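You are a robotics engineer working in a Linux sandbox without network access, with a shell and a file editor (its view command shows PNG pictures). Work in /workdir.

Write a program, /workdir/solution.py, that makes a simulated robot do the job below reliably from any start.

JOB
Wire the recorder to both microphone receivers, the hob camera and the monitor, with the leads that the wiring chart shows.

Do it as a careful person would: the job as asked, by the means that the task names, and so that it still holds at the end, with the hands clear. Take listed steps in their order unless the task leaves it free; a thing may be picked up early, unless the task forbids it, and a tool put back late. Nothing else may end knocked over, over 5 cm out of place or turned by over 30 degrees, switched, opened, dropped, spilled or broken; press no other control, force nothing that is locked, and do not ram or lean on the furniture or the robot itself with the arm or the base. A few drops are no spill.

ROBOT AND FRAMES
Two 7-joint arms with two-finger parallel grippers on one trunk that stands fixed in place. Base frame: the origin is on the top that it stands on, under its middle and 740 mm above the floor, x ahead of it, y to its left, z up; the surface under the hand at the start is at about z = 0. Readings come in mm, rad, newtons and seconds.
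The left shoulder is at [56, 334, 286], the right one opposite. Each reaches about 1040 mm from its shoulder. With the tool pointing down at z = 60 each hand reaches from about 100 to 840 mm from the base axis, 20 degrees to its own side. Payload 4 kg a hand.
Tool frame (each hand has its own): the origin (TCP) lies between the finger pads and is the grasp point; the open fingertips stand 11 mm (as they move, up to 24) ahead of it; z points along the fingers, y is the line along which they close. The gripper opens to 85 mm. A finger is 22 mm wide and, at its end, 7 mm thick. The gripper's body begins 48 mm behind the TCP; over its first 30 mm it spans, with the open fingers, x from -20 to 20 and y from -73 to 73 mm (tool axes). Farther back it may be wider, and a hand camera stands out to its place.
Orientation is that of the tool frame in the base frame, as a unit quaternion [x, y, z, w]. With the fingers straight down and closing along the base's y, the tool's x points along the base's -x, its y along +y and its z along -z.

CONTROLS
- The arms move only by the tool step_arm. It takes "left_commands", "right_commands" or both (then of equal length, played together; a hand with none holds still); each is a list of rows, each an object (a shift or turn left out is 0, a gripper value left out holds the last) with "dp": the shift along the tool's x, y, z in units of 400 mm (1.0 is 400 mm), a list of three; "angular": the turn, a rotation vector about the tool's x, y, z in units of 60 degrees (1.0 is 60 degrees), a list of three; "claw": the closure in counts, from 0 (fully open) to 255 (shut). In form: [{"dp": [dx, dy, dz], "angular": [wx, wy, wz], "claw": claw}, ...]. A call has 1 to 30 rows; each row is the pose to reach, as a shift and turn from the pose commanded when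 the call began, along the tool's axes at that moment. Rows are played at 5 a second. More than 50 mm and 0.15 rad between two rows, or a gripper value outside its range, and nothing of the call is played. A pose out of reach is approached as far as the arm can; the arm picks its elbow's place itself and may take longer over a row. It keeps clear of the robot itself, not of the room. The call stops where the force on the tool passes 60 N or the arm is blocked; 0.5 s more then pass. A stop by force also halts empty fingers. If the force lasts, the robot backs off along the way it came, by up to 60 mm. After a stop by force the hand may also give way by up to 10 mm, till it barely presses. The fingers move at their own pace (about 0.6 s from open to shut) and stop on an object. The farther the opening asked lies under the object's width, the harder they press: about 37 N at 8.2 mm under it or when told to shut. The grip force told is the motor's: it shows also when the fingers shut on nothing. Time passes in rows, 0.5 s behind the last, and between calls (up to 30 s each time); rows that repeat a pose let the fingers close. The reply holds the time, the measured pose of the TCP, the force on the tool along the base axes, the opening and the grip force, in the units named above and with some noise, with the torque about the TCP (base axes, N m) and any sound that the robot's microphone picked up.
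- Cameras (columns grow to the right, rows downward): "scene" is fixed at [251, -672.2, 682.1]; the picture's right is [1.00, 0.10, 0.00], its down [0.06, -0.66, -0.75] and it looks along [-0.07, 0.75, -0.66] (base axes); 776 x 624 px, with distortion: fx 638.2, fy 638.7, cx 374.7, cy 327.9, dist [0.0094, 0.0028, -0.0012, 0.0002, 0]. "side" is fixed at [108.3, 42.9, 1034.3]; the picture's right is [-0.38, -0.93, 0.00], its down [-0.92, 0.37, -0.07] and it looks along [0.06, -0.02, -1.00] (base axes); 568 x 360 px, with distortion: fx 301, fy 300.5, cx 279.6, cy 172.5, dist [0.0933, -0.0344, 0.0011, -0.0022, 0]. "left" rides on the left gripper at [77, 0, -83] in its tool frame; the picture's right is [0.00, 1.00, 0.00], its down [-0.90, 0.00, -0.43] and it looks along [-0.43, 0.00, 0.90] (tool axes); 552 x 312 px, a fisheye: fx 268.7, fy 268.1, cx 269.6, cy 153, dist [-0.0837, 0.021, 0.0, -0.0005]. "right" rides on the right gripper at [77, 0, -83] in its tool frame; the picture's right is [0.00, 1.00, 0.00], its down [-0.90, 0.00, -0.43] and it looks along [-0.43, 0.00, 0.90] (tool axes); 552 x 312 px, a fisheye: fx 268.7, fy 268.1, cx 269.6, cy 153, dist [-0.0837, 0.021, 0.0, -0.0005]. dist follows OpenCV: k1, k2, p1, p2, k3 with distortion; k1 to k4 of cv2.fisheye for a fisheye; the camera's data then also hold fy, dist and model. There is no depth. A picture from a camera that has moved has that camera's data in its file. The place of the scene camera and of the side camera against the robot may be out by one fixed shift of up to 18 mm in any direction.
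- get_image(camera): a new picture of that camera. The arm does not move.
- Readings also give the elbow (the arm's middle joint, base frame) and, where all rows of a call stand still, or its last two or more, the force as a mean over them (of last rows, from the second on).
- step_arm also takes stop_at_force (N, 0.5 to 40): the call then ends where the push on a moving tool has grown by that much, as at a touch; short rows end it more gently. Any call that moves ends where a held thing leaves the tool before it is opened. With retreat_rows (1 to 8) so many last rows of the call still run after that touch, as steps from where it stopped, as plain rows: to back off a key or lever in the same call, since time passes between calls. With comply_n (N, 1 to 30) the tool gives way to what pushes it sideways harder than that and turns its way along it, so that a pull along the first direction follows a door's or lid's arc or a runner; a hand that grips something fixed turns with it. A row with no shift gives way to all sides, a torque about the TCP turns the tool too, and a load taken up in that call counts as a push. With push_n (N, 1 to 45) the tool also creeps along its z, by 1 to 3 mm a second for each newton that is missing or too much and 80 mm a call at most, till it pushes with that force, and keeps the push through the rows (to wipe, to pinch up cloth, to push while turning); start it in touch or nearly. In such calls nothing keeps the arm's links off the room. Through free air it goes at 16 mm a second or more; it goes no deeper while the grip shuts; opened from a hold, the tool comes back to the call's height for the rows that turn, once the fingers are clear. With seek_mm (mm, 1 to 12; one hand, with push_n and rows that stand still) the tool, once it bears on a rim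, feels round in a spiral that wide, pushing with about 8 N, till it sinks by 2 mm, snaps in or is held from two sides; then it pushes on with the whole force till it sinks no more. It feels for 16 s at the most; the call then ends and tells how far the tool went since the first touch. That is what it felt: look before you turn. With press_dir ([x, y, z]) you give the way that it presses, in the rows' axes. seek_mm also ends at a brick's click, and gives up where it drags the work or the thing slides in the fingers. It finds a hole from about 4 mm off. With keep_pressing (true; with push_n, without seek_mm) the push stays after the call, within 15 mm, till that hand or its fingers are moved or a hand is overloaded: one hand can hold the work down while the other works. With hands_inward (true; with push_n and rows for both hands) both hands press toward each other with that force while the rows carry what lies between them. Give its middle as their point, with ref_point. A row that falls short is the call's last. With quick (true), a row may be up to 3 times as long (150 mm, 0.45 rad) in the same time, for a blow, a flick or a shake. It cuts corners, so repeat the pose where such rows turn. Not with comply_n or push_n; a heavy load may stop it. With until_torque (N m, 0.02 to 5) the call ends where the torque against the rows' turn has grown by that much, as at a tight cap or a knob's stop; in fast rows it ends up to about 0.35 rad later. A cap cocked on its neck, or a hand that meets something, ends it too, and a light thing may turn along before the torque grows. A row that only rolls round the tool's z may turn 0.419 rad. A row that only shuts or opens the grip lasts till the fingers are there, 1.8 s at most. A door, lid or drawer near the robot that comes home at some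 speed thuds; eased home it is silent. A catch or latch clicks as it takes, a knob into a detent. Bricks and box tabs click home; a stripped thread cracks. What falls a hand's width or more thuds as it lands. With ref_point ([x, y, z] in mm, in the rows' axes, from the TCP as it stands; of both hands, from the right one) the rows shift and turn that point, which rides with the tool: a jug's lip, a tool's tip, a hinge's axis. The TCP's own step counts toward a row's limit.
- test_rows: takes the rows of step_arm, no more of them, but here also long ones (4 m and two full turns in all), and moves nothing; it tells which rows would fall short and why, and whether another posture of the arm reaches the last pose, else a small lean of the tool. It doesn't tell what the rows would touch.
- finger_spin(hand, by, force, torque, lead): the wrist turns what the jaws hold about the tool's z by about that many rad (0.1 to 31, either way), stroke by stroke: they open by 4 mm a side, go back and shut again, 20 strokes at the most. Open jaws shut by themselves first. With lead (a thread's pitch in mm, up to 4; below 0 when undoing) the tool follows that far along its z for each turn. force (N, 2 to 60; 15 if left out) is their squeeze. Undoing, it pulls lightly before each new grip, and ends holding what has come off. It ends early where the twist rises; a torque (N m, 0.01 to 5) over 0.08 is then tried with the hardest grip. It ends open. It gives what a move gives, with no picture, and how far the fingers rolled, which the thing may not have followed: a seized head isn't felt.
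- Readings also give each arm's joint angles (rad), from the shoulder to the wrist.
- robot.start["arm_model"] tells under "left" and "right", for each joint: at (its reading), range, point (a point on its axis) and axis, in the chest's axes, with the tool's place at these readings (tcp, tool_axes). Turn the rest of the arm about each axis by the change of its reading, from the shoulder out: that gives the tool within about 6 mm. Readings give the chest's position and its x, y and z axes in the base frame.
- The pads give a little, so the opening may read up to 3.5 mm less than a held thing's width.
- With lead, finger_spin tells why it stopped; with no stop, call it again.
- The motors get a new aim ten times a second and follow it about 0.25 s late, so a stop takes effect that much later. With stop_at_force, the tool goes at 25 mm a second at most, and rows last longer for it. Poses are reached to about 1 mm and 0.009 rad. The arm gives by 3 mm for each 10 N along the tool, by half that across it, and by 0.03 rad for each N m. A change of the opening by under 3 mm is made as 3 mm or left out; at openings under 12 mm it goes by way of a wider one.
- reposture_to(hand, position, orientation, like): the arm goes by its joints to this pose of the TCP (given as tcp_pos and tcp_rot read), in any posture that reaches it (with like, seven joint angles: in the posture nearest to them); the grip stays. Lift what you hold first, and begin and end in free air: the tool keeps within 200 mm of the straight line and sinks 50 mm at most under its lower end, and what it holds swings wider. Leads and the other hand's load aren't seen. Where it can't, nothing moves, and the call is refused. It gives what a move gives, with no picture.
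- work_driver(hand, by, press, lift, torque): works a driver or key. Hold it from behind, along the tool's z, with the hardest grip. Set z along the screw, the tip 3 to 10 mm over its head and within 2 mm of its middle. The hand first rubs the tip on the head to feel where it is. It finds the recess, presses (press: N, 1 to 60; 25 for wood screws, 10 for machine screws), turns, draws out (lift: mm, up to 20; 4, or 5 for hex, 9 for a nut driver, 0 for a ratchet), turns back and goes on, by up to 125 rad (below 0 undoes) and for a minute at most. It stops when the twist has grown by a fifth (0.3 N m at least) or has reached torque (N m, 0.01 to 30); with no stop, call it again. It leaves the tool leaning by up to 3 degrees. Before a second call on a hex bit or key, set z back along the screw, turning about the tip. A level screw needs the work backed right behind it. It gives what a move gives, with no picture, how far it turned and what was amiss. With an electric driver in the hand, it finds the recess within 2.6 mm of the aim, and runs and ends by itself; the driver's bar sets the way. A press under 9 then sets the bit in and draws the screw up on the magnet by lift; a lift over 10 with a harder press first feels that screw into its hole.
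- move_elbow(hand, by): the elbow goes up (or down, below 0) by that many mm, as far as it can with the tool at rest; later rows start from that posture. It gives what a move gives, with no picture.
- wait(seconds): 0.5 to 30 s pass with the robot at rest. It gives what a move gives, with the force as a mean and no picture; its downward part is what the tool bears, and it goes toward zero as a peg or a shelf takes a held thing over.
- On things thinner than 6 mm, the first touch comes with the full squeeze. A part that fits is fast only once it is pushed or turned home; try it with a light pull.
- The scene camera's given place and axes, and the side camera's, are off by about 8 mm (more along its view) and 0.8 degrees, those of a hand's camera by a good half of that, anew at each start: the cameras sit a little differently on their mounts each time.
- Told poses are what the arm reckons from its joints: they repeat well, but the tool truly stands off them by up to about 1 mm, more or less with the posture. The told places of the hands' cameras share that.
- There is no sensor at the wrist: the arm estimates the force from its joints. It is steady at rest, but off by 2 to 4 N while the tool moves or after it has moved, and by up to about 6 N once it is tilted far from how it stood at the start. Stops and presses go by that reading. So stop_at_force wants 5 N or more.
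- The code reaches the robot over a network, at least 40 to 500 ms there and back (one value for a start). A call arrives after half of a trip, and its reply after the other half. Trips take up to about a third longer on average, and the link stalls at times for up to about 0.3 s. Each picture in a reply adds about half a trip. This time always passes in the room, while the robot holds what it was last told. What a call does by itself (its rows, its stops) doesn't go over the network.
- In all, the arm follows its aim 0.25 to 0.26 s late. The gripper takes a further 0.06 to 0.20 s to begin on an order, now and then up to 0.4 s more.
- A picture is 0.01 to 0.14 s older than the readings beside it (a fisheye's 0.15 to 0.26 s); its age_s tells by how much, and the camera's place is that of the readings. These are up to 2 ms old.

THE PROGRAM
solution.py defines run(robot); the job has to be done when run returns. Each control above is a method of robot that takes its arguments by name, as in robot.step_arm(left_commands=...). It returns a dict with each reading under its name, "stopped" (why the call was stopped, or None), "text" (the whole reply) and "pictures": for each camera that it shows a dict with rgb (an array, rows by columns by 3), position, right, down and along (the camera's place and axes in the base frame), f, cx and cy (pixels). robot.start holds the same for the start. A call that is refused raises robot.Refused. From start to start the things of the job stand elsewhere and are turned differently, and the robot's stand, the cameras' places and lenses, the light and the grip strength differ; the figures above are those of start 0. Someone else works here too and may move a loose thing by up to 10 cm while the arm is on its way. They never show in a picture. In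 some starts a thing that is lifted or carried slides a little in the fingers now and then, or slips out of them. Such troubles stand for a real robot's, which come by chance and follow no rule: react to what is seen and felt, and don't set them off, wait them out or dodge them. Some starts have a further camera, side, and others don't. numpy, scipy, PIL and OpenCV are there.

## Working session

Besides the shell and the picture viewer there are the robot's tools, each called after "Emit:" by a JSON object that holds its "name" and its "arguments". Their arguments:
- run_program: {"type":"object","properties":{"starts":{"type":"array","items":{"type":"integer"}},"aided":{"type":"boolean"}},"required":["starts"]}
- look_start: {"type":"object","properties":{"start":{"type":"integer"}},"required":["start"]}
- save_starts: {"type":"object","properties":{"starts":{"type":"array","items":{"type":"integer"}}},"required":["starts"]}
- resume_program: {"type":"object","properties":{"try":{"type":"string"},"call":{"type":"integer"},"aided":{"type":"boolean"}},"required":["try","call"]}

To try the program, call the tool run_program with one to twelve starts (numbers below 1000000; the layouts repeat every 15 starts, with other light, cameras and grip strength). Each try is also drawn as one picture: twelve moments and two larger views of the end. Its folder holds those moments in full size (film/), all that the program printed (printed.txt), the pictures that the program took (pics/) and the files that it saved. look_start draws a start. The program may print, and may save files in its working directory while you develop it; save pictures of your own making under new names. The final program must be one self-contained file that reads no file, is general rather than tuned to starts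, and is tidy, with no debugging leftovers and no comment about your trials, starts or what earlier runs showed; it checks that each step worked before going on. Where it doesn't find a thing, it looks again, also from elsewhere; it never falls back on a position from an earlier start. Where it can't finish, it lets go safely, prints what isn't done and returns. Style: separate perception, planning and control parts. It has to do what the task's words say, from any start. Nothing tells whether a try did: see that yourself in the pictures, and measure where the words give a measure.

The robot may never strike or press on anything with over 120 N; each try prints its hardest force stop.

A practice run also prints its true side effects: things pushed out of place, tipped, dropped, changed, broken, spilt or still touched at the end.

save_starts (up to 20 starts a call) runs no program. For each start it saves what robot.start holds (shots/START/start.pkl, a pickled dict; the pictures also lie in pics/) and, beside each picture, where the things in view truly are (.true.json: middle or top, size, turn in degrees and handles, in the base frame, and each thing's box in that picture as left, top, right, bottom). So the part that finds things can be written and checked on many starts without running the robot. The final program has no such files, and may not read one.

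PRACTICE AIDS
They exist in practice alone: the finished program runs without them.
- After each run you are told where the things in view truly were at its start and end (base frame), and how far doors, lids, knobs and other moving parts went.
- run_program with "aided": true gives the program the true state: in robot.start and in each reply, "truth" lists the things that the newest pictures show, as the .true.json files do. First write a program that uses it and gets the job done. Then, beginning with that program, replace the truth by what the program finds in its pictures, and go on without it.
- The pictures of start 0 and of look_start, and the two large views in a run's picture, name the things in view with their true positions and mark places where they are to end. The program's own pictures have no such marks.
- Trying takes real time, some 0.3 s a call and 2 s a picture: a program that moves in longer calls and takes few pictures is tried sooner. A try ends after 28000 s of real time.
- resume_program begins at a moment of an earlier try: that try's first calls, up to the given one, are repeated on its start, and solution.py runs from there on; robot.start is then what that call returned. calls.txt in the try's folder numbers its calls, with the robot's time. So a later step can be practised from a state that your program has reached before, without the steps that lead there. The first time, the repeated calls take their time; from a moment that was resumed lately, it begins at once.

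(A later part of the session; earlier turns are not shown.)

```bash
cd /workdir && cat src/3c_moves.py src/3b_views.py
```

```text
# ======================================================================================
# Planning: how to take a plug and where to bring it
# ======================================================================================

CARRY_HEIGHT = 68       # of a plug's axis, over the plugs that are already seated
STAND_OFF = 14          # of a plug's tip from its socket
TOW_LIFT = 17
FINGER_CLEARANCE = 0.7  # over the table
HOVER, ABOVE, GRASP = 0, 2, 3   # places in a move's path


@dataclass
class Move:
    """One grasp and what follows it. The path ends in a socket, or where the thing is laid down again."""
    cost: float
    side: str
    posture: np.ndarray     # at the start of the path
    path: np.ndarray        # tool poses
    opening: float
    width: float            # of what the fingers shut on
    plug: Plug
    socket: str = None

    @property
    def spot(self):
        return place(self.path[GRASP], [[0, 0, FINGERTIP]])[0, :2]


class Options(dict):
    """Named arrays with one entry for each option; one of them is its cost."""

    def __getattr__(self, name):
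        return self[name]

    def __len__(self):
        return len(self["cost"])

    def pick(self, which):
        return Options({name: values[which] for name, values in self.items()})

    def cheapest(self, count, limit=np.inf):
        order = np.argsort(self.cost, kind="stable")[:count]
        return self.pick(order[self.cost[order] < limit])

    def times(self, **ranges):
        """Every option with every combination of the further values."""
        index, *values = grid(np.arange(len(self)), *ranges.values())
        return Options(self.pick(index), **dict(zip(ranges, values)))


def hold(height, heading, tilt):
    """The tool pose that reaches down to the table round a thing at the origin, which lies that high over it."""
    depth = height - FINGER_CLEARANCE
    slope = np.maximum(np.tan(np.abs(tilt)), 1e-6)
    pad_middle = np.sign(tilt) * (np.minimum(depth / slope, 2 * FINGER_HALF) - depth * slope) / 2
    lowest_corner = shift(-np.sign(tilt) * FINGER_HALF, 0, -FINGERTIP)
    return turn("z", heading) @ shift(-pad_middle, 0, -depth) @ pointing_down(0, tilt) @ lowest_corner


def plug_blocks(shape, pose):
    z = pose[2, 3]
    return [block_at(pose, -BODY_HALF, BODY_HALF, shape.width / 2, z + shape.height / 2, bottom=z - shape.height / 2),
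            block_at(pose, BODY_HALF, BODY_HALF + shape.tip_length, shape.tip_width / 2, z + 3, bottom=z - 3),
            block_at(pose, -BODY_HALF - RELIEF, -BODY_HALF, 4, z + 4, bottom=z - 4)]


def plug_balls(shape, poses):
    """Middles and radii of balls along plugs at the poses."""
    return (place(poses, [(x, 0, 0) for x in (-24, -8, 8, BODY_HALF + shape.tip_length - shape.tip_width / 2)]),
            np.array([5, shape.width / 2, shape.width / 2, shape.tip_width / 2]))


def shortfall(gaps, least, wanted, weight):
    """The cost of passing closer than wanted; under the least gap it can't be done."""
    return np.where(gaps < least, np.inf, weight * np.clip((wanted - gaps) / (wanted - least), 0, 1))


def tilt_cost(lean):
    """Leaning back a little holds a plug best and keeps the hand off the devices."""
    return np.interp(np.degrees(lean), (-40, -10, 0, 10, 15, 20, 30, 40), (2.0, 0.7, 0.3, 0, 0.05, 0.2, 0.8, 1.6))


class MovePlanner:
    """Chooses the next move for a lead.

    A plug goes straight into a socket where that can be done. Otherwise it is first brought
    to a better place, by its body or, where the fingers have no room there, by its cable.
    """
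    DETOUR = 4.0        # the cost of bringing a plug to a better place first

    def __init__(self, room, table, sockets):
        self.room = room
        self.table = table
        self.sockets = sockets
        self.failed = []            # grasps that did not work

    def best_move(self, plugs, names, seated, starts, near=None):
        """The cheapest move for one of the plugs and one of the named sockets, or None.

        starts gives each arm's posture and what its use costs. With near, the arm already
        hovers over that spot: the move begins at its posture, and with a grasp close by.
        """
        self.solid = self.room.fixed() + [part for name in seated for part in
                                          plug_blocks(self.sockets[name].shape, self.sockets[name].pose @ shift(-BODY_HALF))]
        self.starts, self.near, self.best = starts, near, None
        grasps = {plug: self._body_grasps(plug) for plug in plugs}
        for plug, name in itertools.product(plugs, names):
            self._consider(plug, self._into_socket(plug, grasps[plug], name), name)
        for plug in plugs:
            if self._limit() > self.DETOUR and len(grasps[plug]):
                self._consider(plug, self._to_better_place(plug, grasps[plug], names))
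            if self._limit() > self.DETOUR + 1 and len(pinches := self._cable_grasps(plug)):
                self._consider(plug, self._tows(plug, pinches, names))
        return self.best

    def _limit(self):
        return self.best.cost if self.best else np.inf

    def _loose(self, but=None):
        return [part for plug in self.table.plugs if plug is not but for part in plug_blocks(plug.shape, plug.pose)]

    # ---- grasps

    def _rate_grasps(self, plug, grasps):
        """Adds to the grasps' costs what is in the hand's way, and drops those that can't be done."""
        if self.near is not None:
            grasps = grasps.pick(np.linalg.norm(grasps.anchor[:, :2, 3] - self.near, axis=1) < 45)
        balls = hand_balls(grasps.grasp, grasps.opening)
        grasps["cost"] = (grasps.cost + shortfall(gap(self.solid, balls, HAND_RADII), 3, 12, 1.5)
                          + shortfall((balls[..., 2] - HAND_RADII)[:, BULK].min(axis=1), 8, 15, 0.5)
                          + shortfall(gap(self._loose(), balls[:, TIPS], HAND_RADII[TIPS]), 1, 5, 1.2))
        grasps = grasps.pick(np.isfinite(grasps.cost))

        def cable_gap(distances, opening):
            tips = hand_balls(grasps.grasp, opening)[:, TIPS]
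            over = np.maximum(tips[..., 2] - 2 * CABLE_RADIUS, 0)
            return (np.hypot(self.table.value(distances, tips), over) - HAND_RADII[TIPS]).min(axis=1)

        foreign = self.table.cable_distance(without=plug)
        least = np.minimum.reduce([cable_gap(self.table.cable_distance(), grasps.opening), cable_gap(foreign, grasps.width),
                                   cable_gap(foreign, (grasps.opening + grasps.width) / 2)])
        grasps["cost"] = grasps.cost + np.interp(least, (-2, 0.5, 3), (4, 0.8, 0))
        for failed in self.failed:
            step = inverse(failed) @ grasps.grasp
            alike = (np.linalg.norm(step[:, :3, 3], axis=1) < 15) & (np.trace(step, axis1=1, axis2=2) > 3.9)
            grasps["cost"] = grasps.cost + 1.5 * alike
        return grasps

    def _body_grasps(self, plug):
        """Grasps across the plug's body. One that is askew turns the plug as the fingers shut."""
        shape = plug.shape
        grasps = Options(cost=np.zeros(1)).times(
            askew=rad(np.arange(-45, 46, 15)), lean=rad([-40, -30, -20, -10, 0, 5, 10, 15, 20, 30, 40]),
            backward=(0, 1), along=(-4, -9, 2, 9, 31) if shape.round else (-4, -9, 2, 9), play=(13, 8))
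        askew, lean, backward, along = grasps.askew, grasps.lean, grasps.backward, grasps.along
        grasps["held"] = shift(along) @ hold(shape.height / 2, np.pi * backward, lean * (1 - 2 * backward))
        grasps["anchor"] = plug.pose @ shift(along) @ turn("z", askew) @ shift(-along)
        grasps["grasp"] = grasps.anchor @ grasps.held
        grasps["width"] = np.where(along > BODY_HALF, shape.tip_width, shape.width)
        grasps["opening"] = (grasps.width + grasps.play + 2 * FINGER_HALF * np.abs(np.sin(askew))) / np.cos(askew)
        grasps["cost"] = (tilt_cost(lean) + 0.8 * backward + np.interp(np.abs(askew), rad([0, 15, 45]), (0, 0.9, 3.2))
                          + np.minimum(0.1 * np.abs(along + 4), 1.6) + 0.08 * (13 - grasps.play))
        grasps = self._rate_grasps(plug, grasps.pick(grasps.opening < 64)).cheapest(None)
        kinds = np.column_stack([grasps.askew, grasps.lean, grasps.backward])
        return grasps.pick(np.unique(kinds, axis=0, return_index=True)[1])

    def _cable_grasps(self, plug):
        cable = plug.cable
        grasps = Options(cost=np.zeros(1)).times(
            index=np.arange(2, len(cable) - 2, 2), askew=rad([-45, -25, 0, 25, 45]),
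            lean=rad([-33, -22, -10, 0, 10, 22, 33]), backward=(0, 1))
        index, askew, backward = grasps.index, grasps.askew, grasps.backward
        forward = cable[index - 2] - cable[index + 2]
        grasps["anchor"] = shift(*cable[index].T, CABLE_RADIUS) @ turn("z", np.arctan2(forward[:, 1], forward[:, 0]) + askew)
        grasps["grasp"] = grasps.anchor @ hold(CABLE_RADIUS, np.pi * backward, grasps.lean * (1 - 2 * backward))
        grasps["opening"] = (20 + 14 * np.abs(np.sin(askew))) / np.cos(askew)
        grasps["width"] = np.full(len(grasps), 2 * CABLE_RADIUS)
        grasps["cost"] = 0.8 + 1.2 * askew ** 2 + 5 * grasps.lean ** 2 + 0.2 * backward + index * CABLE_STEP / 120
        return self._rate_grasps(plug, grasps)

    # ---- paths

    @staticmethod
    def _approach(grasps):
        """From where the camera has a good view of the spot down to the grasp."""
        above = shift(z=16) @ grasps.grasp
        return [shift(-grasps.aside, 0, 32) @ above @ shift(z=-48), shift(-grasps.aside / 2, 0, 16) @ above @ shift(z=-24),
                above, grasps.grasp]

    @staticmethod
    def _carry(options, goal, height):
        """Poses of a held plug that rises, then swings to the goal at that height on a line that may bulge."""
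        first, last = options.anchor[:, :2, 3], goal[..., :2, 3]
        heading = heading_of(options.anchor)
        swing = wrap(heading_of(goal) - heading)
        poses = [shift(*first.T, height / 2) @ turn("z", heading)]
        for share in np.linspace(0, 1, 10):
            x, y = (first + share * (last - first)).T
            poses.append(shift(x - options.bulge * np.sin(np.pi * share), y, height) @ turn("z", heading + share * swing)
                         @ turn("x", share * options.roll))
        return poses

    def _rate_carry(self, plug, options, carried):
        balls, radii = plug_balls(plug.shape, np.stack(carried[2:], axis=1))
        return shortfall(gap(self.solid, balls, radii).min(axis=1, initial=60), 2, 8, 0.5)

    def _into_socket(self, plug, grasps, name):
        shape, socket = plug.shape, self.sockets[name]
        options = grasps.pick((np.abs(grasps.askew) < rad(35)) & (grasps.lean > rad(-5)) & (grasps.along < 5)).times(
            roll=rad([0, -15, 15, -30, 30] if shape.round else [0]), bulge=(0, 40, -35, 80), aside=(0, 35))
        options["cost"] = (options.cost + 1.6 * np.abs(options.roll) + np.abs(options.bulge) / 130 + options.aside / 150
                           + np.linalg.norm(socket.pose[:2, 3] - plug.place) / 300)
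        options = options.cheapest(1500, self._limit())
        before = socket.pose @ shift(-BODY_HALF - shape.tip_length - STAND_OFF)
        carried = self._carry(options, before, CARRY_HEIGHT)
        rolled = turn("x", options.roll)
        entering = [before @ rolled, socket.pose @ shift(-BODY_HALF) @ rolled]
        options["cost"] = options.cost + self._rate_carry(plug, options, carried)
        options["path"] = np.stack(self._approach(options) + [pose @ options.held for pose in carried + entering], axis=1)
        return options

    def _readiness(self, plug, poses, names):
        """What it would cost to take the plug from each of the poses to one of the sockets, roughly."""
        shape = plug.shape
        cheapest = np.full(len(poses), np.inf)
        distances = self.table.cable_distance(without=plug)
        for lean in rad([0, 10, 25]):
            held = shift(-4) @ hold(shape.height / 2, 0, lean)
            balls = hand_balls(poses @ held, shape.width + 13)
            cost = (tilt_cost(lean) + shortfall(gap(self.solid, balls, HAND_RADII), 4, 35, 2.5)
                    + shortfall(gap(self._loose(but=plug), balls[:, TIPS], HAND_RADII[TIPS]), 2, 20, 1.5)
                    + np.interp(self.table.value(distances, balls[:, TIPS]).min(axis=1), (3, 15), (1.5, 0)))
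            for arm, name in itertools.product(self.room.arms.values(), names):
                home = self.sockets[name].pose @ shift(-BODY_HALF - shape.tip_length - STAND_OFF)
                if arm.in_reach(home @ turn("x", rad([-25, 0, 25] if shape.round else [0])) @ held).any():
                    reached = arm.in_reach(poses @ held)
                    far = np.linalg.norm(poses[:, :2, 3] - home[:2, 3], axis=1) / 500
                    cheapest = np.minimum(cheapest, np.where(reached, cost + far, np.inf))
        body = gap(self.solid + self._loose(but=plug), *plug_balls(shape, poses))
        return cheapest + shortfall(body, 2, 12, 1) + 0.8 * np.maximum(np.abs(heading_of(poses)) - 1.6, 0)

    def _to_better_place(self, plug, grasps, names):
        x, y, swing = grid(np.arange(self.table.front - 200, self.table.front - 40, 20), np.arange(-200, 201, 20),
                           rad(np.arange(-100, 101, 20)))
        goals = shift(x, plug.place[1] + y, plug.shape.height / 2) @ turn("z", heading_of(plug.pose) + swing)
        distance = np.linalg.norm(goals[:, :2, 3] - plug.place, axis=1)
        places = Options(goal=goals, cost=self._readiness(plug, goals, names) + distance / 100 + 0.6 * np.abs(swing))
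        places = places.pick(distance + 60 * np.abs(swing) > 30).cheapest(200)
        options = grasps.times(choice=np.arange(len(places)), bulge=(0,), roll=(0,), aside=(0, 35))
        options["goal"] = places.goal[options.choice]
        options["cost"] = self.DETOUR + 0.5 * options.cost + places.cost[options.choice] + options.aside / 150
        options = options.cheapest(6000, self._limit())
        carried = self._carry(options, options.goal, 36)
        options["cost"] = options.cost + self._rate_carry(plug, options, carried)
        options["path"] = np.stack(self._approach(options) + [pose @ options.held for pose in carried + [options.goal]], axis=1)
        return options

    @staticmethod
    def _towed(plug, index, pull):
        """The plug's poses after each of the pulls at a point of its cable, and a point a little way along that cable."""
        line = np.vstack([plug.cable[index::-1], plug.place])
        links = max(1, round((index * CABLE_STEP + BODY_HALF + RELIEF) / 55))
        marks = np.linspace(0, index + (BODY_HALF + RELIEF) / CABLE_STEP, links + 1)
        chain = line[np.minimum(np.round(marks).astype(int), index + 1)]
        lengths = np.linalg.norm(np.diff(chain, axis=0), axis=1)
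        chain = np.repeat(chain[:, None], len(pull), axis=1)
        for _ in range(25):
            chain[0] += pull / 25
            for link, length in enumerate(lengths):
                chain[link + 1] = chain[link] + length * unit(chain[link + 1] - chain[link])
        forward = chain[-1] - chain[-2]
        poses = shift(*chain[-1].T, plug.shape.height / 2) @ turn("z", np.arctan2(forward[:, 1], forward[:, 0]))
        return poses, np.column_stack([chain[max(links - 2, 0)], np.full(len(pull), 50)])

    def _tows(self, plug, grasps, names):
        grasps = grasps.cheapest(None)
        grasps = grasps.pick(np.array([np.sum(grasps.index[:k] == index) < 5 for k, index in enumerate(grasps.index)], bool))
        length, angle = grid((45, 70, 100, 135, 170), rad(np.arange(0, 360, 15)))
        pulls = length[:, None] * np.column_stack([np.cos(angle), np.sin(angle)])
        indices, of_grasp = np.unique(grasps.index, return_inverse=True)
        ends, tails = (np.concatenate(parts) for parts in zip(*(self._towed(plug, index, pulls) for index in indices)))
        second_tow = 11 - gap(self.solid, tails[:, None], 0, most=100) / 15
        gain = np.minimum(self._readiness(plug, ends, names), second_tow).reshape(len(indices), len(pulls))
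        options = Options(grasps, row=of_grasp).times(choice=np.arange(len(pulls)), aside=(0, 35))
        pull = pulls[options.choice]
        pushing = np.maximum((unit(pull) * unit(plug.place - options.anchor[:, :2, 3])).sum(axis=1), 0)
        options["cost"] = (self.DETOUR + options.cost + gain[options.row, options.choice] + length[options.choice] / 150
                           + 6 * pushing + options.aside / 150)
        options = options.cheapest(4000, self._limit())
        pull = pulls[options.choice]
        lifted = [shift(*(share * pull).T, TOW_LIFT) @ options.grasp for share in np.linspace(0, 1, 7)]
        options["path"] = np.stack(self._approach(options) + lifted + [shift(z=2 - TOW_LIFT) @ lifted[-1]], axis=1)
        return options

    # ---- the choice

    def _consider(self, plug, options, name=None):
        """Checks the options, the cheapest first, until none of the rest can beat the best move so far."""
        options = options.cheapest(None)
        reachable = np.array([self.room.arms[side].in_reach(options.path).all(axis=1) for side in self.starts])
        options = options.pick(reachable.any(axis=0))
        for first in range(0, len(options), 60):
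            some = options.pick(slice(first, first + 60))
            if some.cost[0] + 0.5 >= self._limit():
                return
            some["cost"] = some.cost + self._rate_path(plug, some, name)
            some = some.cheapest(None, self._limit())
            for side in self.starts:
                self._assign(plug, some.pick(self.room.arms[side].in_reach(some.path).all(axis=1)), side, name)

    def _rate_path(self, plug, options, name):
        openings = np.where(np.arange(options.path.shape[1]) <= GRASP, options.opening[:, None], options.width[:, None])
        openings[:, -1] += 12
        balls = hand_balls(options.path, openings)
        gaps = gap(self.solid, balls, HAND_RADII)
        cost = (shortfall(gaps[:, HOVER], 16, 25, 0.3) + shortfall(gaps[:, HOVER + 1:-1].min(axis=1), 3, 10, 0.6)
                + shortfall(gaps[:, -1], 2, 8, 0.8))
        if name is None:
            cost += shortfall(gap(self._loose(but=plug), balls[:, -1, TIPS], HAND_RADII[TIPS]), 1, 6, 1)
        return cost

    def _assign(self, plug, options, side, name):
        """Tries the options with one arm, in every posture that it could begin them in."""
        arm = self.room.arms[side]
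        now, surcharge = self.starts[side]
        if not len(options):
            return
        if self.near is None:
            index, swivel, postures = arm.postures_for(options.path[:, HOVER], rad([0, -25, 25, -50, 50]))
            costs = options.cost[index] + surcharge + 0.5 * np.abs(swivel) + travel_cost(now, postures)
        else:
            index, costs = np.arange(len(options)), options.cost.copy()
            postures, _ = arm.settle(np.tile(now, (len(options), 1)), options.path[:, HOVER], rounds=4)
            costs += np.where(np.abs(postures - now).max(axis=1) < 0.6, np.abs(postures - now).max(axis=1), np.inf)
        tried = Options(index=index, posture=postures, cost=costs).cheapest(None, self._limit())
        if not len(tried):
            return
        steps, sound = arm.follow(tried.posture, options.path[tried.index])
        sound &= np.abs(np.diff(steps, axis=1)).max(axis=(1, 2)) < 0.6
        tried["cost"] = np.where(sound, tried.cost + shortfall(arm.joint_margin(steps).min(axis=1), 0.15, 0.45, 1.2), np.inf)
        tried = Options(tried, steps=steps).cheapest(60, self._limit())
        gaps = self.room.link_gap(side, tried.steps, self.room.parked(opposite(side))).min(axis=1, initial=60)
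        tried["cost"] = tried.cost + shortfall(gaps, 15, 50, 1.0)
        tried = tried.cheapest(1, self._limit())
        if len(tried):
            option = options.pick(tried.index[0])
            self.best = Move(tried.cost[0], side, tried.posture[0], option.path, option.opening, option.width, plug, name)


def looking_at(target, heading, tilt, distance):
    """Tool poses that show the target in the part of the picture that the fingers never hide."""
    ahead = (CAMERA_ON_TOOL @ turn("x", rad(10)) @ shift(z=distance))[..., :3, 3]
    return shift(*target) @ pointing_down(heading, tilt) @ shift(*np.moveaxis(-ahead, -1, 0))


def views(target, heading=0, tilt=25, distance=250, any_heading=False):
    """Tool poses for a look at the target, near the one asked for (in degrees), with their costs."""
    more_heading, more_tilt, further = grid(np.arange(-180, 180, 30) if any_heading else (0, -15, 15, -30, 30),
                                            (0, -10, 10, -20), (1, 1.2, 1.45, 1.7))
    poses = looking_at(target, rad(heading + more_heading), rad(tilt + more_tilt), distance * further)
    return poses, np.abs(more_heading) / (200 if any_heading else 12) + np.abs(more_tilt) / 8 + 8 * (further - 1)
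```

```bash
cd /workdir && cat src/3a_arm.py; cat tmp/dev.py tmp/recorder.py tmp/describe.py build.sh
```

```text
# ======================================================================================
# Planning: the arms and the room
# ======================================================================================

FINGERTIP = 23.5        # ahead of the TCP, at the openings used here
FINGER_HALF = 11
TRAVEL_OPENING = 45
CAMERA_ON_TOOL = shift(77, 0, -83) @ turn("y", -rad(25.5)) @ turn("z", np.pi / 2)


# Balls that fill the hand, in the tool frame: x, y when shut, share of the opening added to y, z, radius.
FINGER_BALLS = [(sx * x, sy * y, sy * share, z, radius) for x, y, share, z, radius in (
    (7.5, 3.5, 0.5, 20, 3.6), (0, 3.5, 0.5, 20, 3.6), (7.5, 3.7, 0.5, 13, 3.8), (6.5, 5, 0.5, 4, 5), (5, 10, 0.5, -12, 9),
    (4, 21, 0.5, -27, 11), (5, 28, 0.5, -50, 12), (5, 44, 0.25, -72, 14), (0, 12, 0, -45, 20), (0, 15, 0, -80, 28))
    for sx in ((1, -1) if x else (1,)) for sy in (1, -1)]
WRIST_BALLS = [(0, 0, 0, -112, 40), (83, 0, 0, -97, 27), (52, 0, 0, -108, 18), (-42, 0, 0, -120, 20),
               *((62, y, 0, -160, 23) for y in (-28, 0, 28)), *((0, 0, 0, z, 47) for z in range(-150, -311, -40))]
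HAND_BALLS = np.array(FINGER_BALLS + WRIST_BALLS, float)
HAND_RADII = HAND_BALLS[:, 4]
TIPS = slice(0, 10)
BULK = slice(14, None)


def hand_balls(poses, opening):
    """The middles of the hand's balls at tool poses; the opening may differ from pose to pose."""
    spread = np.asarray(opening, float)[..., None, None] * HAND_BALLS[:, 2:3] * [0, 1, 0]
    return place(poses, HAND_BALLS[:, [0, 1, 3]] + spread)


class ArmModel:
    """Kinematics of one arm. Every method takes whole arrays of postures or poses."""
    LINK_RADIUS = 50

    def __init__(self, start, side):
        told = start["arm_model"][side]
        chest = np.array(start["chest position"], float)
        self.side = side
        self.limits = np.array(told["range"], float)
        self._set_axes(np.array(told["point"]) + chest, unit(np.array(told["axis"], float)))
        straight = self.links(-np.array(told["at"], float))
        self._set_axes(*self._joints(straight))
        self.tool = straight[-1] @ frame(told["tcp"] + chest, np.array(told["tool_axes"]).T)
        self.base, self.shoulder, self.elbow, self.wrist = self.points[[0, 1, 3, 5]]
        self.upper_arm = np.linalg.norm(self.elbow - self.shoulder)
        self.forearm = np.linalg.norm(self.wrist - self.elbow)
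        self.wrist_on_tool = place(inverse(self.tool), [self.wrist])

    def _set_axes(self, points, axes):
        self.points, self.axes = points, axes
        self.twists = np.zeros((7, 4, 4))
        self.twists[:, :3, :3] = np.cross(np.eye(3), axes[:, None])
        self.twists[:, :3, 3] = np.cross(points, axes)

    def _joints(self, links):
        return place(links, self.points[:, None])[..., 0, :], (links[..., :3, :3] @ self.axes[..., None])[..., 0]

    def links(self, postures):
        angles = postures[..., None, None]
        links = np.eye(4) + np.sin(angles) * self.twists + (1 - np.cos(angles)) * (self.twists @ self.twists)
        for joint in range(1, 7):
            links[..., joint, :, :] = links[..., joint - 1, :, :] @ links[..., joint, :, :]
        return links

    def pose(self, postures):
        return self.links(postures)[..., 6, :, :] @ self.tool

    def link_points(self, postures):
        """Points along the upper arm (the first seven) and the forearm."""
        joints = self._joints(self.links(postures))[0]
        return np.concatenate([np.linspace(joints[..., 1, :], joints[..., 3, :], 7, axis=-2),
                               np.linspace(joints[..., 3, :], joints[..., 5, :], 6, axis=-2)[..., 1:, :]], axis=-2)

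    def joint_margin(self, postures):
        """How far the nearest joint is from its limit; the elbow's bend can't be shared, so needs less."""
        room = np.minimum(postures - self.limits[:, 0], self.limits[:, 1] - postures)
        return (room + np.array([0, 0, 0, 0.13, 0, 0, 0])).min(axis=-1)

    def in_reach(self, poses):
        stretch = np.linalg.norm(place(poses, self.wrist_on_tool)[..., 0, :] - self.shoulder, axis=-1)
        return (stretch > 0.335 * (self.upper_arm + self.forearm)) & (stretch < 0.99 * (self.upper_arm + self.forearm))

    def settle(self, postures, poses, rounds=2):
        """The postures that reach the poses with the least joint motion, and whether they do."""
        for _ in range(rounds):
            links = self.links(postures)
            now = links[..., 6, :, :] @ self.tool
            points, axes = self._joints(links)
            error = np.concatenate([(poses[..., :3, 3] - now[..., :3, 3]) / 1000,
                                    np.cross(now[..., :3, :3], poses[..., :3, :3], axis=-2).sum(axis=-1) / 2], axis=-1)
            effect = np.concatenate([np.cross(axes, now[..., None, :3, 3] - points) / 1000, axes], axis=-1)
            pull = np.linalg.solve(np.swapaxes(effect, -1, -2) @ effect + 1e-5 * np.eye(6), error[..., None])
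            step = (effect @ pull)[..., 0]
            postures = postures + np.clip(step, -0.5, 0.5)
        return postures, np.abs(step).max(axis=-1) < 0.08

    def follow(self, postures, paths):
        """The postures along paths (n, m, 4, 4) as the arm would take them, and whether it gets through."""
        steps, sound = [], True
        for index in range(paths.shape[1]):
            postures, reached = self.settle(postures, paths[:, index])
            steps.append(postures)
            sound = sound & reached
        return np.stack(steps, axis=1), sound

    def postures_for(self, poses, swivels):
        """All postures for poses (n, 4, 4) with the elbow swivelled from its highest place.

        Gives the number of the pose, the swivel and the posture for each one that is in range.
        """
        index, swivel, shoulder_way, wrist_way = grid(np.arange(len(poses)), swivels, (1, -1), (1, -1))
        poses = poses[index]
        reach = place(poses, self.wrist_on_tool)[:, 0] - self.shoulder
        stretch = np.linalg.norm(reach, axis=1, keepdims=True)
        along = reach / stretch
        across = unit(np.cross([0, 0, 1], along))
        outward = np.cos(swivel)[:, None] * np.cross(along, across) + np.sin(swivel)[:, None] * across
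        cosine = np.clip((self.upper_arm ** 2 + stretch ** 2 - self.forearm ** 2)
                         / (2 * self.upper_arm * stretch), -1, 0.999)
        upper = cosine * along + np.sqrt(1 - cosine ** 2) * outward
        fore = unit(reach - self.upper_arm * upper)
        hinge = unit(np.cross(upper, fore))
        upper_axes, fore_axes = (np.stack([np.cross(hinge, link), hinge, link], axis=-1) for link in (upper, fore))
        hand_axes = np.swapaxes(fore_axes, 1, 2) @ poses[:, :3, :3] @ self.tool[:3, :3].T
        bend = np.arccos((upper * fore).sum(axis=1))
        angles = np.column_stack([*self._zyz(upper_axes, shoulder_way), bend, *self._zyz(hand_axes, wrist_way)])
        postures, sound = self.settle(angles * np.sign(self.axes.sum(axis=1)), poses, rounds=4)
        postures = wrap(postures)
        sound &= self.joint_margin(postures) > 0.15
        return index[sound], swivel[sound], postures[sound]

    @staticmethod
    def _zyz(axes, way):
        return (np.arctan2(way * axes[:, 1, 2], way * axes[:, 0, 2]), way * np.arccos(np.clip(axes[:, 2, 2], -1, 1)),
                np.arctan2(way * axes[:, 2, 1], -way * axes[:, 2, 0]))


def block(x, y, top, half_x=0.0, half_y=0.0, radius=0.0, heading=0.0, bottom=-1000.0):
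    """An upright obstacle: a rectangle grown by a radius, between two heights."""
    return x, y, top, half_x, half_y, radius, heading, bottom


def block_at(pose, start, end, half_width, top, **more):
    """A block that reaches from start to end along the x axis of a pose."""
    x, y, _ = place(pose, [[(start + end) / 2, 0, 0]])[0]
    return block(x, y, top, (end - start) / 2, half_width, heading=heading_of(pose), **more)


def gap(blocks, centres, radii, most=60.0):
    """The least distance of a set of balls (..., n, 3) from the blocks, counted up to most."""
    least = np.full(centres.shape[:-1], most)
    radii = np.broadcast_to(radii, least.shape)
    x, y, z = np.moveaxis(centres, -1, 0)
    underside = z - radii - most
    for middle_x, middle_y, top, half_x, half_y, radius, heading, bottom in blocks:
        near = underside < top
        dx, dy, height = x[near] - middle_x, y[near] - middle_y, z[near]
        cos, sin = np.cos(heading), np.sin(heading)
        out_x, out_y = np.abs(cos * dx + sin * dy) - half_x, np.abs(cos * dy - sin * dx) - half_y
        beside = np.maximum(np.hypot(np.maximum(out_x, 0), np.maximum(out_y, 0)) - radius, 0)
        over = np.maximum(np.maximum(height - top, bottom - height), 0)
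        least[near] = np.minimum(least[near], np.hypot(beside, over) - radii[near])
    return least.min(axis=-1)


class Room:
    """What stands fixed round the work: the robot's own mast and arms, the devices, the chart."""
    MAST = [block(0, 0, 47, radius=52), block(-23, 0, 115, 93, 30, bottom=86)] + [
        block(-0.2 * max(top - 150, 0), 0, top, radius=32 if top > 100 else 22, bottom=top - 100)
        for top in range(100, 1101, 100)]

    def __init__(self, arms):
        self.arms = arms
        self.devices = [block(640, 0, 180, 350, 2000), block(760, 0, 370, 230, 2000)]
        self.margins = []

    def set_devices(self, sockets):
        """Puts the devices where their sockets were found; all round them counts as occupied."""
        poses = {name: socket.pose for name, socket in sockets.items()}
        poses["recorder"] = blend(poses["MIC 1"], poses["MON"], 0.5)
        self.devices = [block_at(poses[name], *box) for name, boxes in DEVICE_BOXES.items() for box in boxes]
        self.devices += [block_at(poses["recorder"], 140, 900, 2000, 200), block_at(poses["recorder"], 210, 900, 2000, 370)]
        sideways = [socket.pose[1, 3] for socket in sockets.values()]
        self.margins = [block(0, max(sideways) + 1230, 130, 2000, 1000), block(0, min(sideways) - 1230, 130, 2000, 1000)]

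    @staticmethod
    def column(arm):
        x, y, _ = arm.base
        return [block(x, y, 220, radius=50), block(x, y, 350, radius=62, bottom=220)]

    def parked(self, side):
        """The upper arm stands upright over its column while an arm is parked."""
        x, y, _ = self.arms[side].base
        return [block(x, y, 780, radius=70, bottom=350)]

    def fixed(self):
        return self.MAST + self.devices + self.margins + [part for arm in self.arms.values() for part in self.column(arm)]

    def arm_blocks(self, side, posture):
        """An arm that stands still, as an obstacle to the other."""
        arm = self.arms[side]
        points = np.concatenate([arm.link_points(posture), place(arm.pose(posture), shift(z=[-230, -150, -70, -20])[:, :3, 3])])
        radii = [55] * (len(points) - 4) + [80] * 4
        return [block(x, y, z + r, radius=r, bottom=z - r) for (x, y, z), r in zip(points, radii)]

    def link_gap(self, side, postures, others):
        """How far the arm's links keep from the room, from other blocks, and from its own hand and column."""
        arm = self.arms[side]
        points = arm.link_points(postures)
        foreign = self.MAST + self.devices + self.margins + others + self.column(self.arms[opposite(side)])
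        hand = hand_balls(arm.pose(postures), TRAVEL_OPENING)[..., len(FINGER_BALLS) - 8:, None, :]
        own = np.linalg.norm(hand - points[..., None, :5, :], axis=-1).min(axis=-1) - HAND_RADII[len(FINGER_BALLS) - 8:]
        return np.minimum.reduce([gap(foreign, points, arm.LINK_RADIUS), own.min(axis=-1) - arm.LINK_RADIUS,
                                  gap(self.column(arm), points[..., 6:, :], arm.LINK_RADIUS),
                                  points[..., 2].min(axis=-1) - 150])


def opposite(side):
    return SIDES[1 - SIDES.index(side)]


class Router:
    """Finds postures for the empty hand and ways between them, well above the things on the table."""
    FLOOR = 62
    CLEARANCE = 12

    def __init__(self, room):
        self.room = room
        self.random = np.random.default_rng(0)

    def clearance(self, side, postures, others):
        hand = hand_balls(self.room.arms[side].pose(postures), TRAVEL_OPENING)
        return np.minimum.reduce([gap(self.room.fixed() + others, hand, HAND_RADII),
                                  (hand[..., 2] - HAND_RADII).min(axis=-1) - self.FLOOR + self.CLEARANCE,
                                  self.room.link_gap(side, postures, others)])

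    def best_posture(self, side, now, poses, costs, others):
        """The cheapest free posture for any of the poses, with its cost; the way there counts too."""
        arm = self.room.arms[side]
        reachable = arm.in_reach(poses)
        index, swivel, postures = arm.postures_for(poses[reachable], rad([0, -25, 25, -50, 50]))
        costs = costs[reachable][index] + 0.5 * np.abs(swivel) + travel_cost(now, postures)
        for chunk in np.array_split(np.argsort(costs), len(costs) // 100 + 1):
            free = chunk[self.clearance(side, postures[chunk], others) > 2 * self.CLEARANCE]
            if len(free):
                return costs[free[0]], postures[free[0]]
        return np.inf, None

    def route(self, side, start, goal, others):
        """Postures to pass through, on straight lines in joint space, ending with the goal."""
        limits = self.room.arms[side].limits
        at_ends = self.clearance(side, np.array([start, goal]), others)

        def is_free(first, second):
            way = np.linspace(first, second, int(np.abs(second - first).max() / 0.03) + 2)
            from_ends = np.abs(way[:, None] - [start, goal]).max(axis=2)
            needed = np.minimum((at_ends - 1 + 20 * from_ends).min(axis=1), 2 * self.CLEARANCE)
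            return (self.clearance(side, way, others) > needed).all()

        if is_free(start, goal):
            return [goal]
        for spread in (0.25, 0.5, 0.9, 1.4):
            nodes = start + self.random.uniform(-0.2, 1.2, (400, 1)).clip(0, 1) * (goal - start)
            nodes = np.clip(nodes + self.random.normal(0, spread, nodes.shape), limits[:, 0] + 0.1, limits[:, 1] - 0.1)
            nodes = np.vstack([start, goal, nodes[self.clearance(side, nodes, others) > 3 * self.CLEARANCE][:120]])
            way = self._search(nodes, is_free)
            if way:
                return way
        raise Setback(f"no free way for the {side} arm")

    @staticmethod
    def _search(nodes, is_free):
        """The shortest free way from node 0 to node 1; an edge is checked only once it is on a shortest way."""
        lengths = np.linalg.norm(nodes[:, None] - nodes, axis=2) ** 1.3 + 0.6
        checked = set()
        for _ in range(250):
            previous = csgraph.dijkstra(lengths, indices=0, return_predecessors=True)[1]
            way = [1]
            while way[0] > 0:
                way.insert(0, previous[way[0]])
            if way[0] < 0:
                return None
            for edge in zip(way, way[1:]):
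                if edge not in checked and not is_free(*nodes[list(edge)]):
                    lengths[edge] = lengths[edge[::-1]] = np.inf
                    break
                checked.add(edge)
            else:
                return list(nodes[way[1:]])
        return None


def travel_cost(now, postures):
    return 0.25 * np.abs(postures - now).max(axis=-1) + 0.05 * np.abs(postures - now).sum(axis=-1)

import pickle,time,sys,glob,os
os.system('cat /workdir/src/[1-5]*.py > /workdir/tmp/main.py')
sys.path.insert(0,'/workdir/tmp')
from main import *
import main
np.set_printoptions(precision=2,suppress=True,linewidth=180)
def load(run):
    d=glob.glob(f'/workdir/runs/{run}*')[0]
    return pickle.load(open(d+'/log.pkl','rb'))
def tool(r,s): return frame(r[s+'_tcp_pos'],Rotation.from_quat(r[s+'_tcp_rot']).as_matrix())
def pictures(log):
    out={}; last=log[0][2]; cams={s:Camera(last['pictures'][s],tool(last,s)) for s in SIDES}
    for i,(n,kw,r) in enumerate(log):
        if n=='get_image':
            s=kw['camera']; p=Picture(r['pictures'][s]['rgb'],cams[s],tool(last,s)); p.reading=last; p.n=i; p.side=s; out[i]=p
        elif isinstance(r,dict) and 'clock' in r: last=r
    return out
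def truth(start):
    import json
    T={}
    for f in glob.glob(f'/workdir/shots/{start%15}/pics/*.true.json'):
        for t in json.load(open(f))['things']:
            if 'plug' in t['name']:
                h=rad(t['yaw']+90); back=10 if 'jack' in t['name'] else -0.5
                T[(t['name'].split()[0],t['centre'][0]-back*np.cos(h),t['centre'][1]-back*np.sin(h))]=wrap(h)
    return [(*k,v) for k,v in T.items()]
def show(ims,cols,scale=1,gain=1.0):
    from mont import mont
    mont([np.ascontiguousarray(np.clip(i,0,255).astype(np.uint8)[...,::-1] if i.ndim==3 else np.dstack([np.clip(i,0,255).astype(np.uint8)]*3)) for i in ims],cols,scale,'/workdir/tmp/v.png',gain)
def surveyed(run):
    P=list(pictures(load(run)).values())
    N=name_sockets(locate_sockets([s for p in P[:14] for s in find_plates(p)])); measure_ground(P[:14],N); return P,N
def draw(p,blocks,k=3,gain=1.6):
    im=np.clip(cv2.resize(p.rgb,None,fx=k,fy=k,interpolation=cv2.INTER_CUBIC)*gain,0,255).astype(np.uint8)
    for x,y,top,hx,hy,r,h,bot in blocks:
        if hy>500: continue
        T=shift(x,y,0)@turn('z',h); hx+=r; hy+=r
        c=np.array([[-hx,-hy],[hx,-hy],[hx,hy],[-hx,hy],[-hx,-hy]])
        L=[(np.r_[a,top],np.r_[b,top]) for a,b in zip(c,c[1:])]+[(np.r_[a,max(bot,0)],np.r_[a,top]) for a in c[[0,3]]]
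        for a,b in L:
            cv2.polylines(im,[np.int32((p.project(place(T,np.linspace(a,b,10)))+.5)*k-.5)],False,(255,0,255),1)
    return im
SH=dict(red=JACK,blue=JACK,yellow=VIDEO,green=VIDEO); ROWS=dict(zip(SH,CHART_ROWS))
def describe(m):
    if m is None: return 'NONE'
    g=m.path[GRASP]; e=m.path[-1]; hd=lambda T:np.degrees(np.arctan2(-T[0,1],T[1,1])+0)
    return f"{m.cost:.1f} {m.side} {'cable' if m.width<6 else 'body'} plug{m.plug.place.round()} h{np.degrees(heading_of(m.plug.pose)):.0f} spot{m.spot.round()} hand{hd(g):.0f} tilt{np.degrees(np.arcsin(-g[2,0])):.0f} open{m.opening:.0f} -> {m.socket or e[:2,3].round()} h{hd(e):.0f} q{m.posture.round(1)}"


# ---- development only: records every call
import pickle as _pickle, time as _time, traceback as _traceback
_plain_run = run
class _Recorder:
    def __init__(s, robot):
        s._robot = robot; s.start = robot.start; s.Refused = robot.Refused; s.log = [('start', {}, robot.start)]
        s.out = open('trace.txt', 'w'); s.cpu = _time.process_time()
    def __getattr__(s, name):
        def call(**kw):
            cpu = _time.process_time() - s.cpu
            try:
                r = getattr(s._robot, name)(**kw)
            except s.Refused as e:
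                s.log.append((name, kw, str(e))); print(len(s.log) - 1, name, 'REFUSED', e, file=s.out, flush=True); raise
            s.log.append((name, kw, r)); s.cpu = _time.process_time()
            h = kw.get('hand') or kw.get('camera') or ('left' if 'left_commands' in kw else 'right')
            opts = {k: v for k, v in kw.items() if k in ('stop_at_force', 'push_n', 'seek_mm')}
            extra = {k: str(v)[:90] for k, v in r.items() if not k.startswith(('left_', 'right_', 'chest')) and k not in ('text', 'clock', 'stopped', 'pictures', 'truth')}
            print(len(s.log) - 1, name[:6], h[0], r.get('clock', ''), f'cpu{cpu:.1f}' if cpu > 0.5 else '', opts or '', r.get(h + '_tcp_pos', ''), r.get(h + '_wrist_force', ''), r.get(h + '_width', ''), extra or '',
                  r['text'][:150] if name == 'test_rows' else '', file=s.out, flush=True)
            return r
        return call
def run(robot):
    global print
    import builtins
    rec = _Recorder(robot)
    def print(*a, **k):
        if 'file' in k: return builtins.print(*a, **k)
        builtins.print(f'[{len(rec.log) - 1}]', *a, **k); builtins.print('#', *a, file=rec.out, flush=True)
    try:
        _plain_run(rec)
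    except Exception:
        print(_traceback.format_exc())
    finally:
        _pickle.dump(rec.log, open('log.pkl', 'wb'))


def describe(m):
    if m is None: return 'NONE'
    g=m.path[GRASP]; e=m.path[-1]; hd=lambda T:np.degrees(np.arctan2(-T[0,1],T[1,1])+0)
    return f"{m.cost:.1f} {m.side[0]} {m.plug.colour} {'cable' if m.width<6 else 'pin' if m.width<7 else 'body'} plug{m.plug.place.round()} h{np.degrees(heading_of(m.plug.pose)):.0f} spot{m.spot.round()} hand{hd(g):.0f} tilt{np.degrees(np.arcsin(-g[2,0])):.0f} open{m.opening:.0f} -> {m.socket or e[:2,3].round()} h{hd(e):.0f}"
#!/bin/bash
# usage: build.sh [extra files appended for development]
cd /workdir; cat src/[1-5]*.py > tmp/main.py; cat tmp/main.py "$@" > solution.py; python -m py_compile solution.py && wc -l solution.py
```

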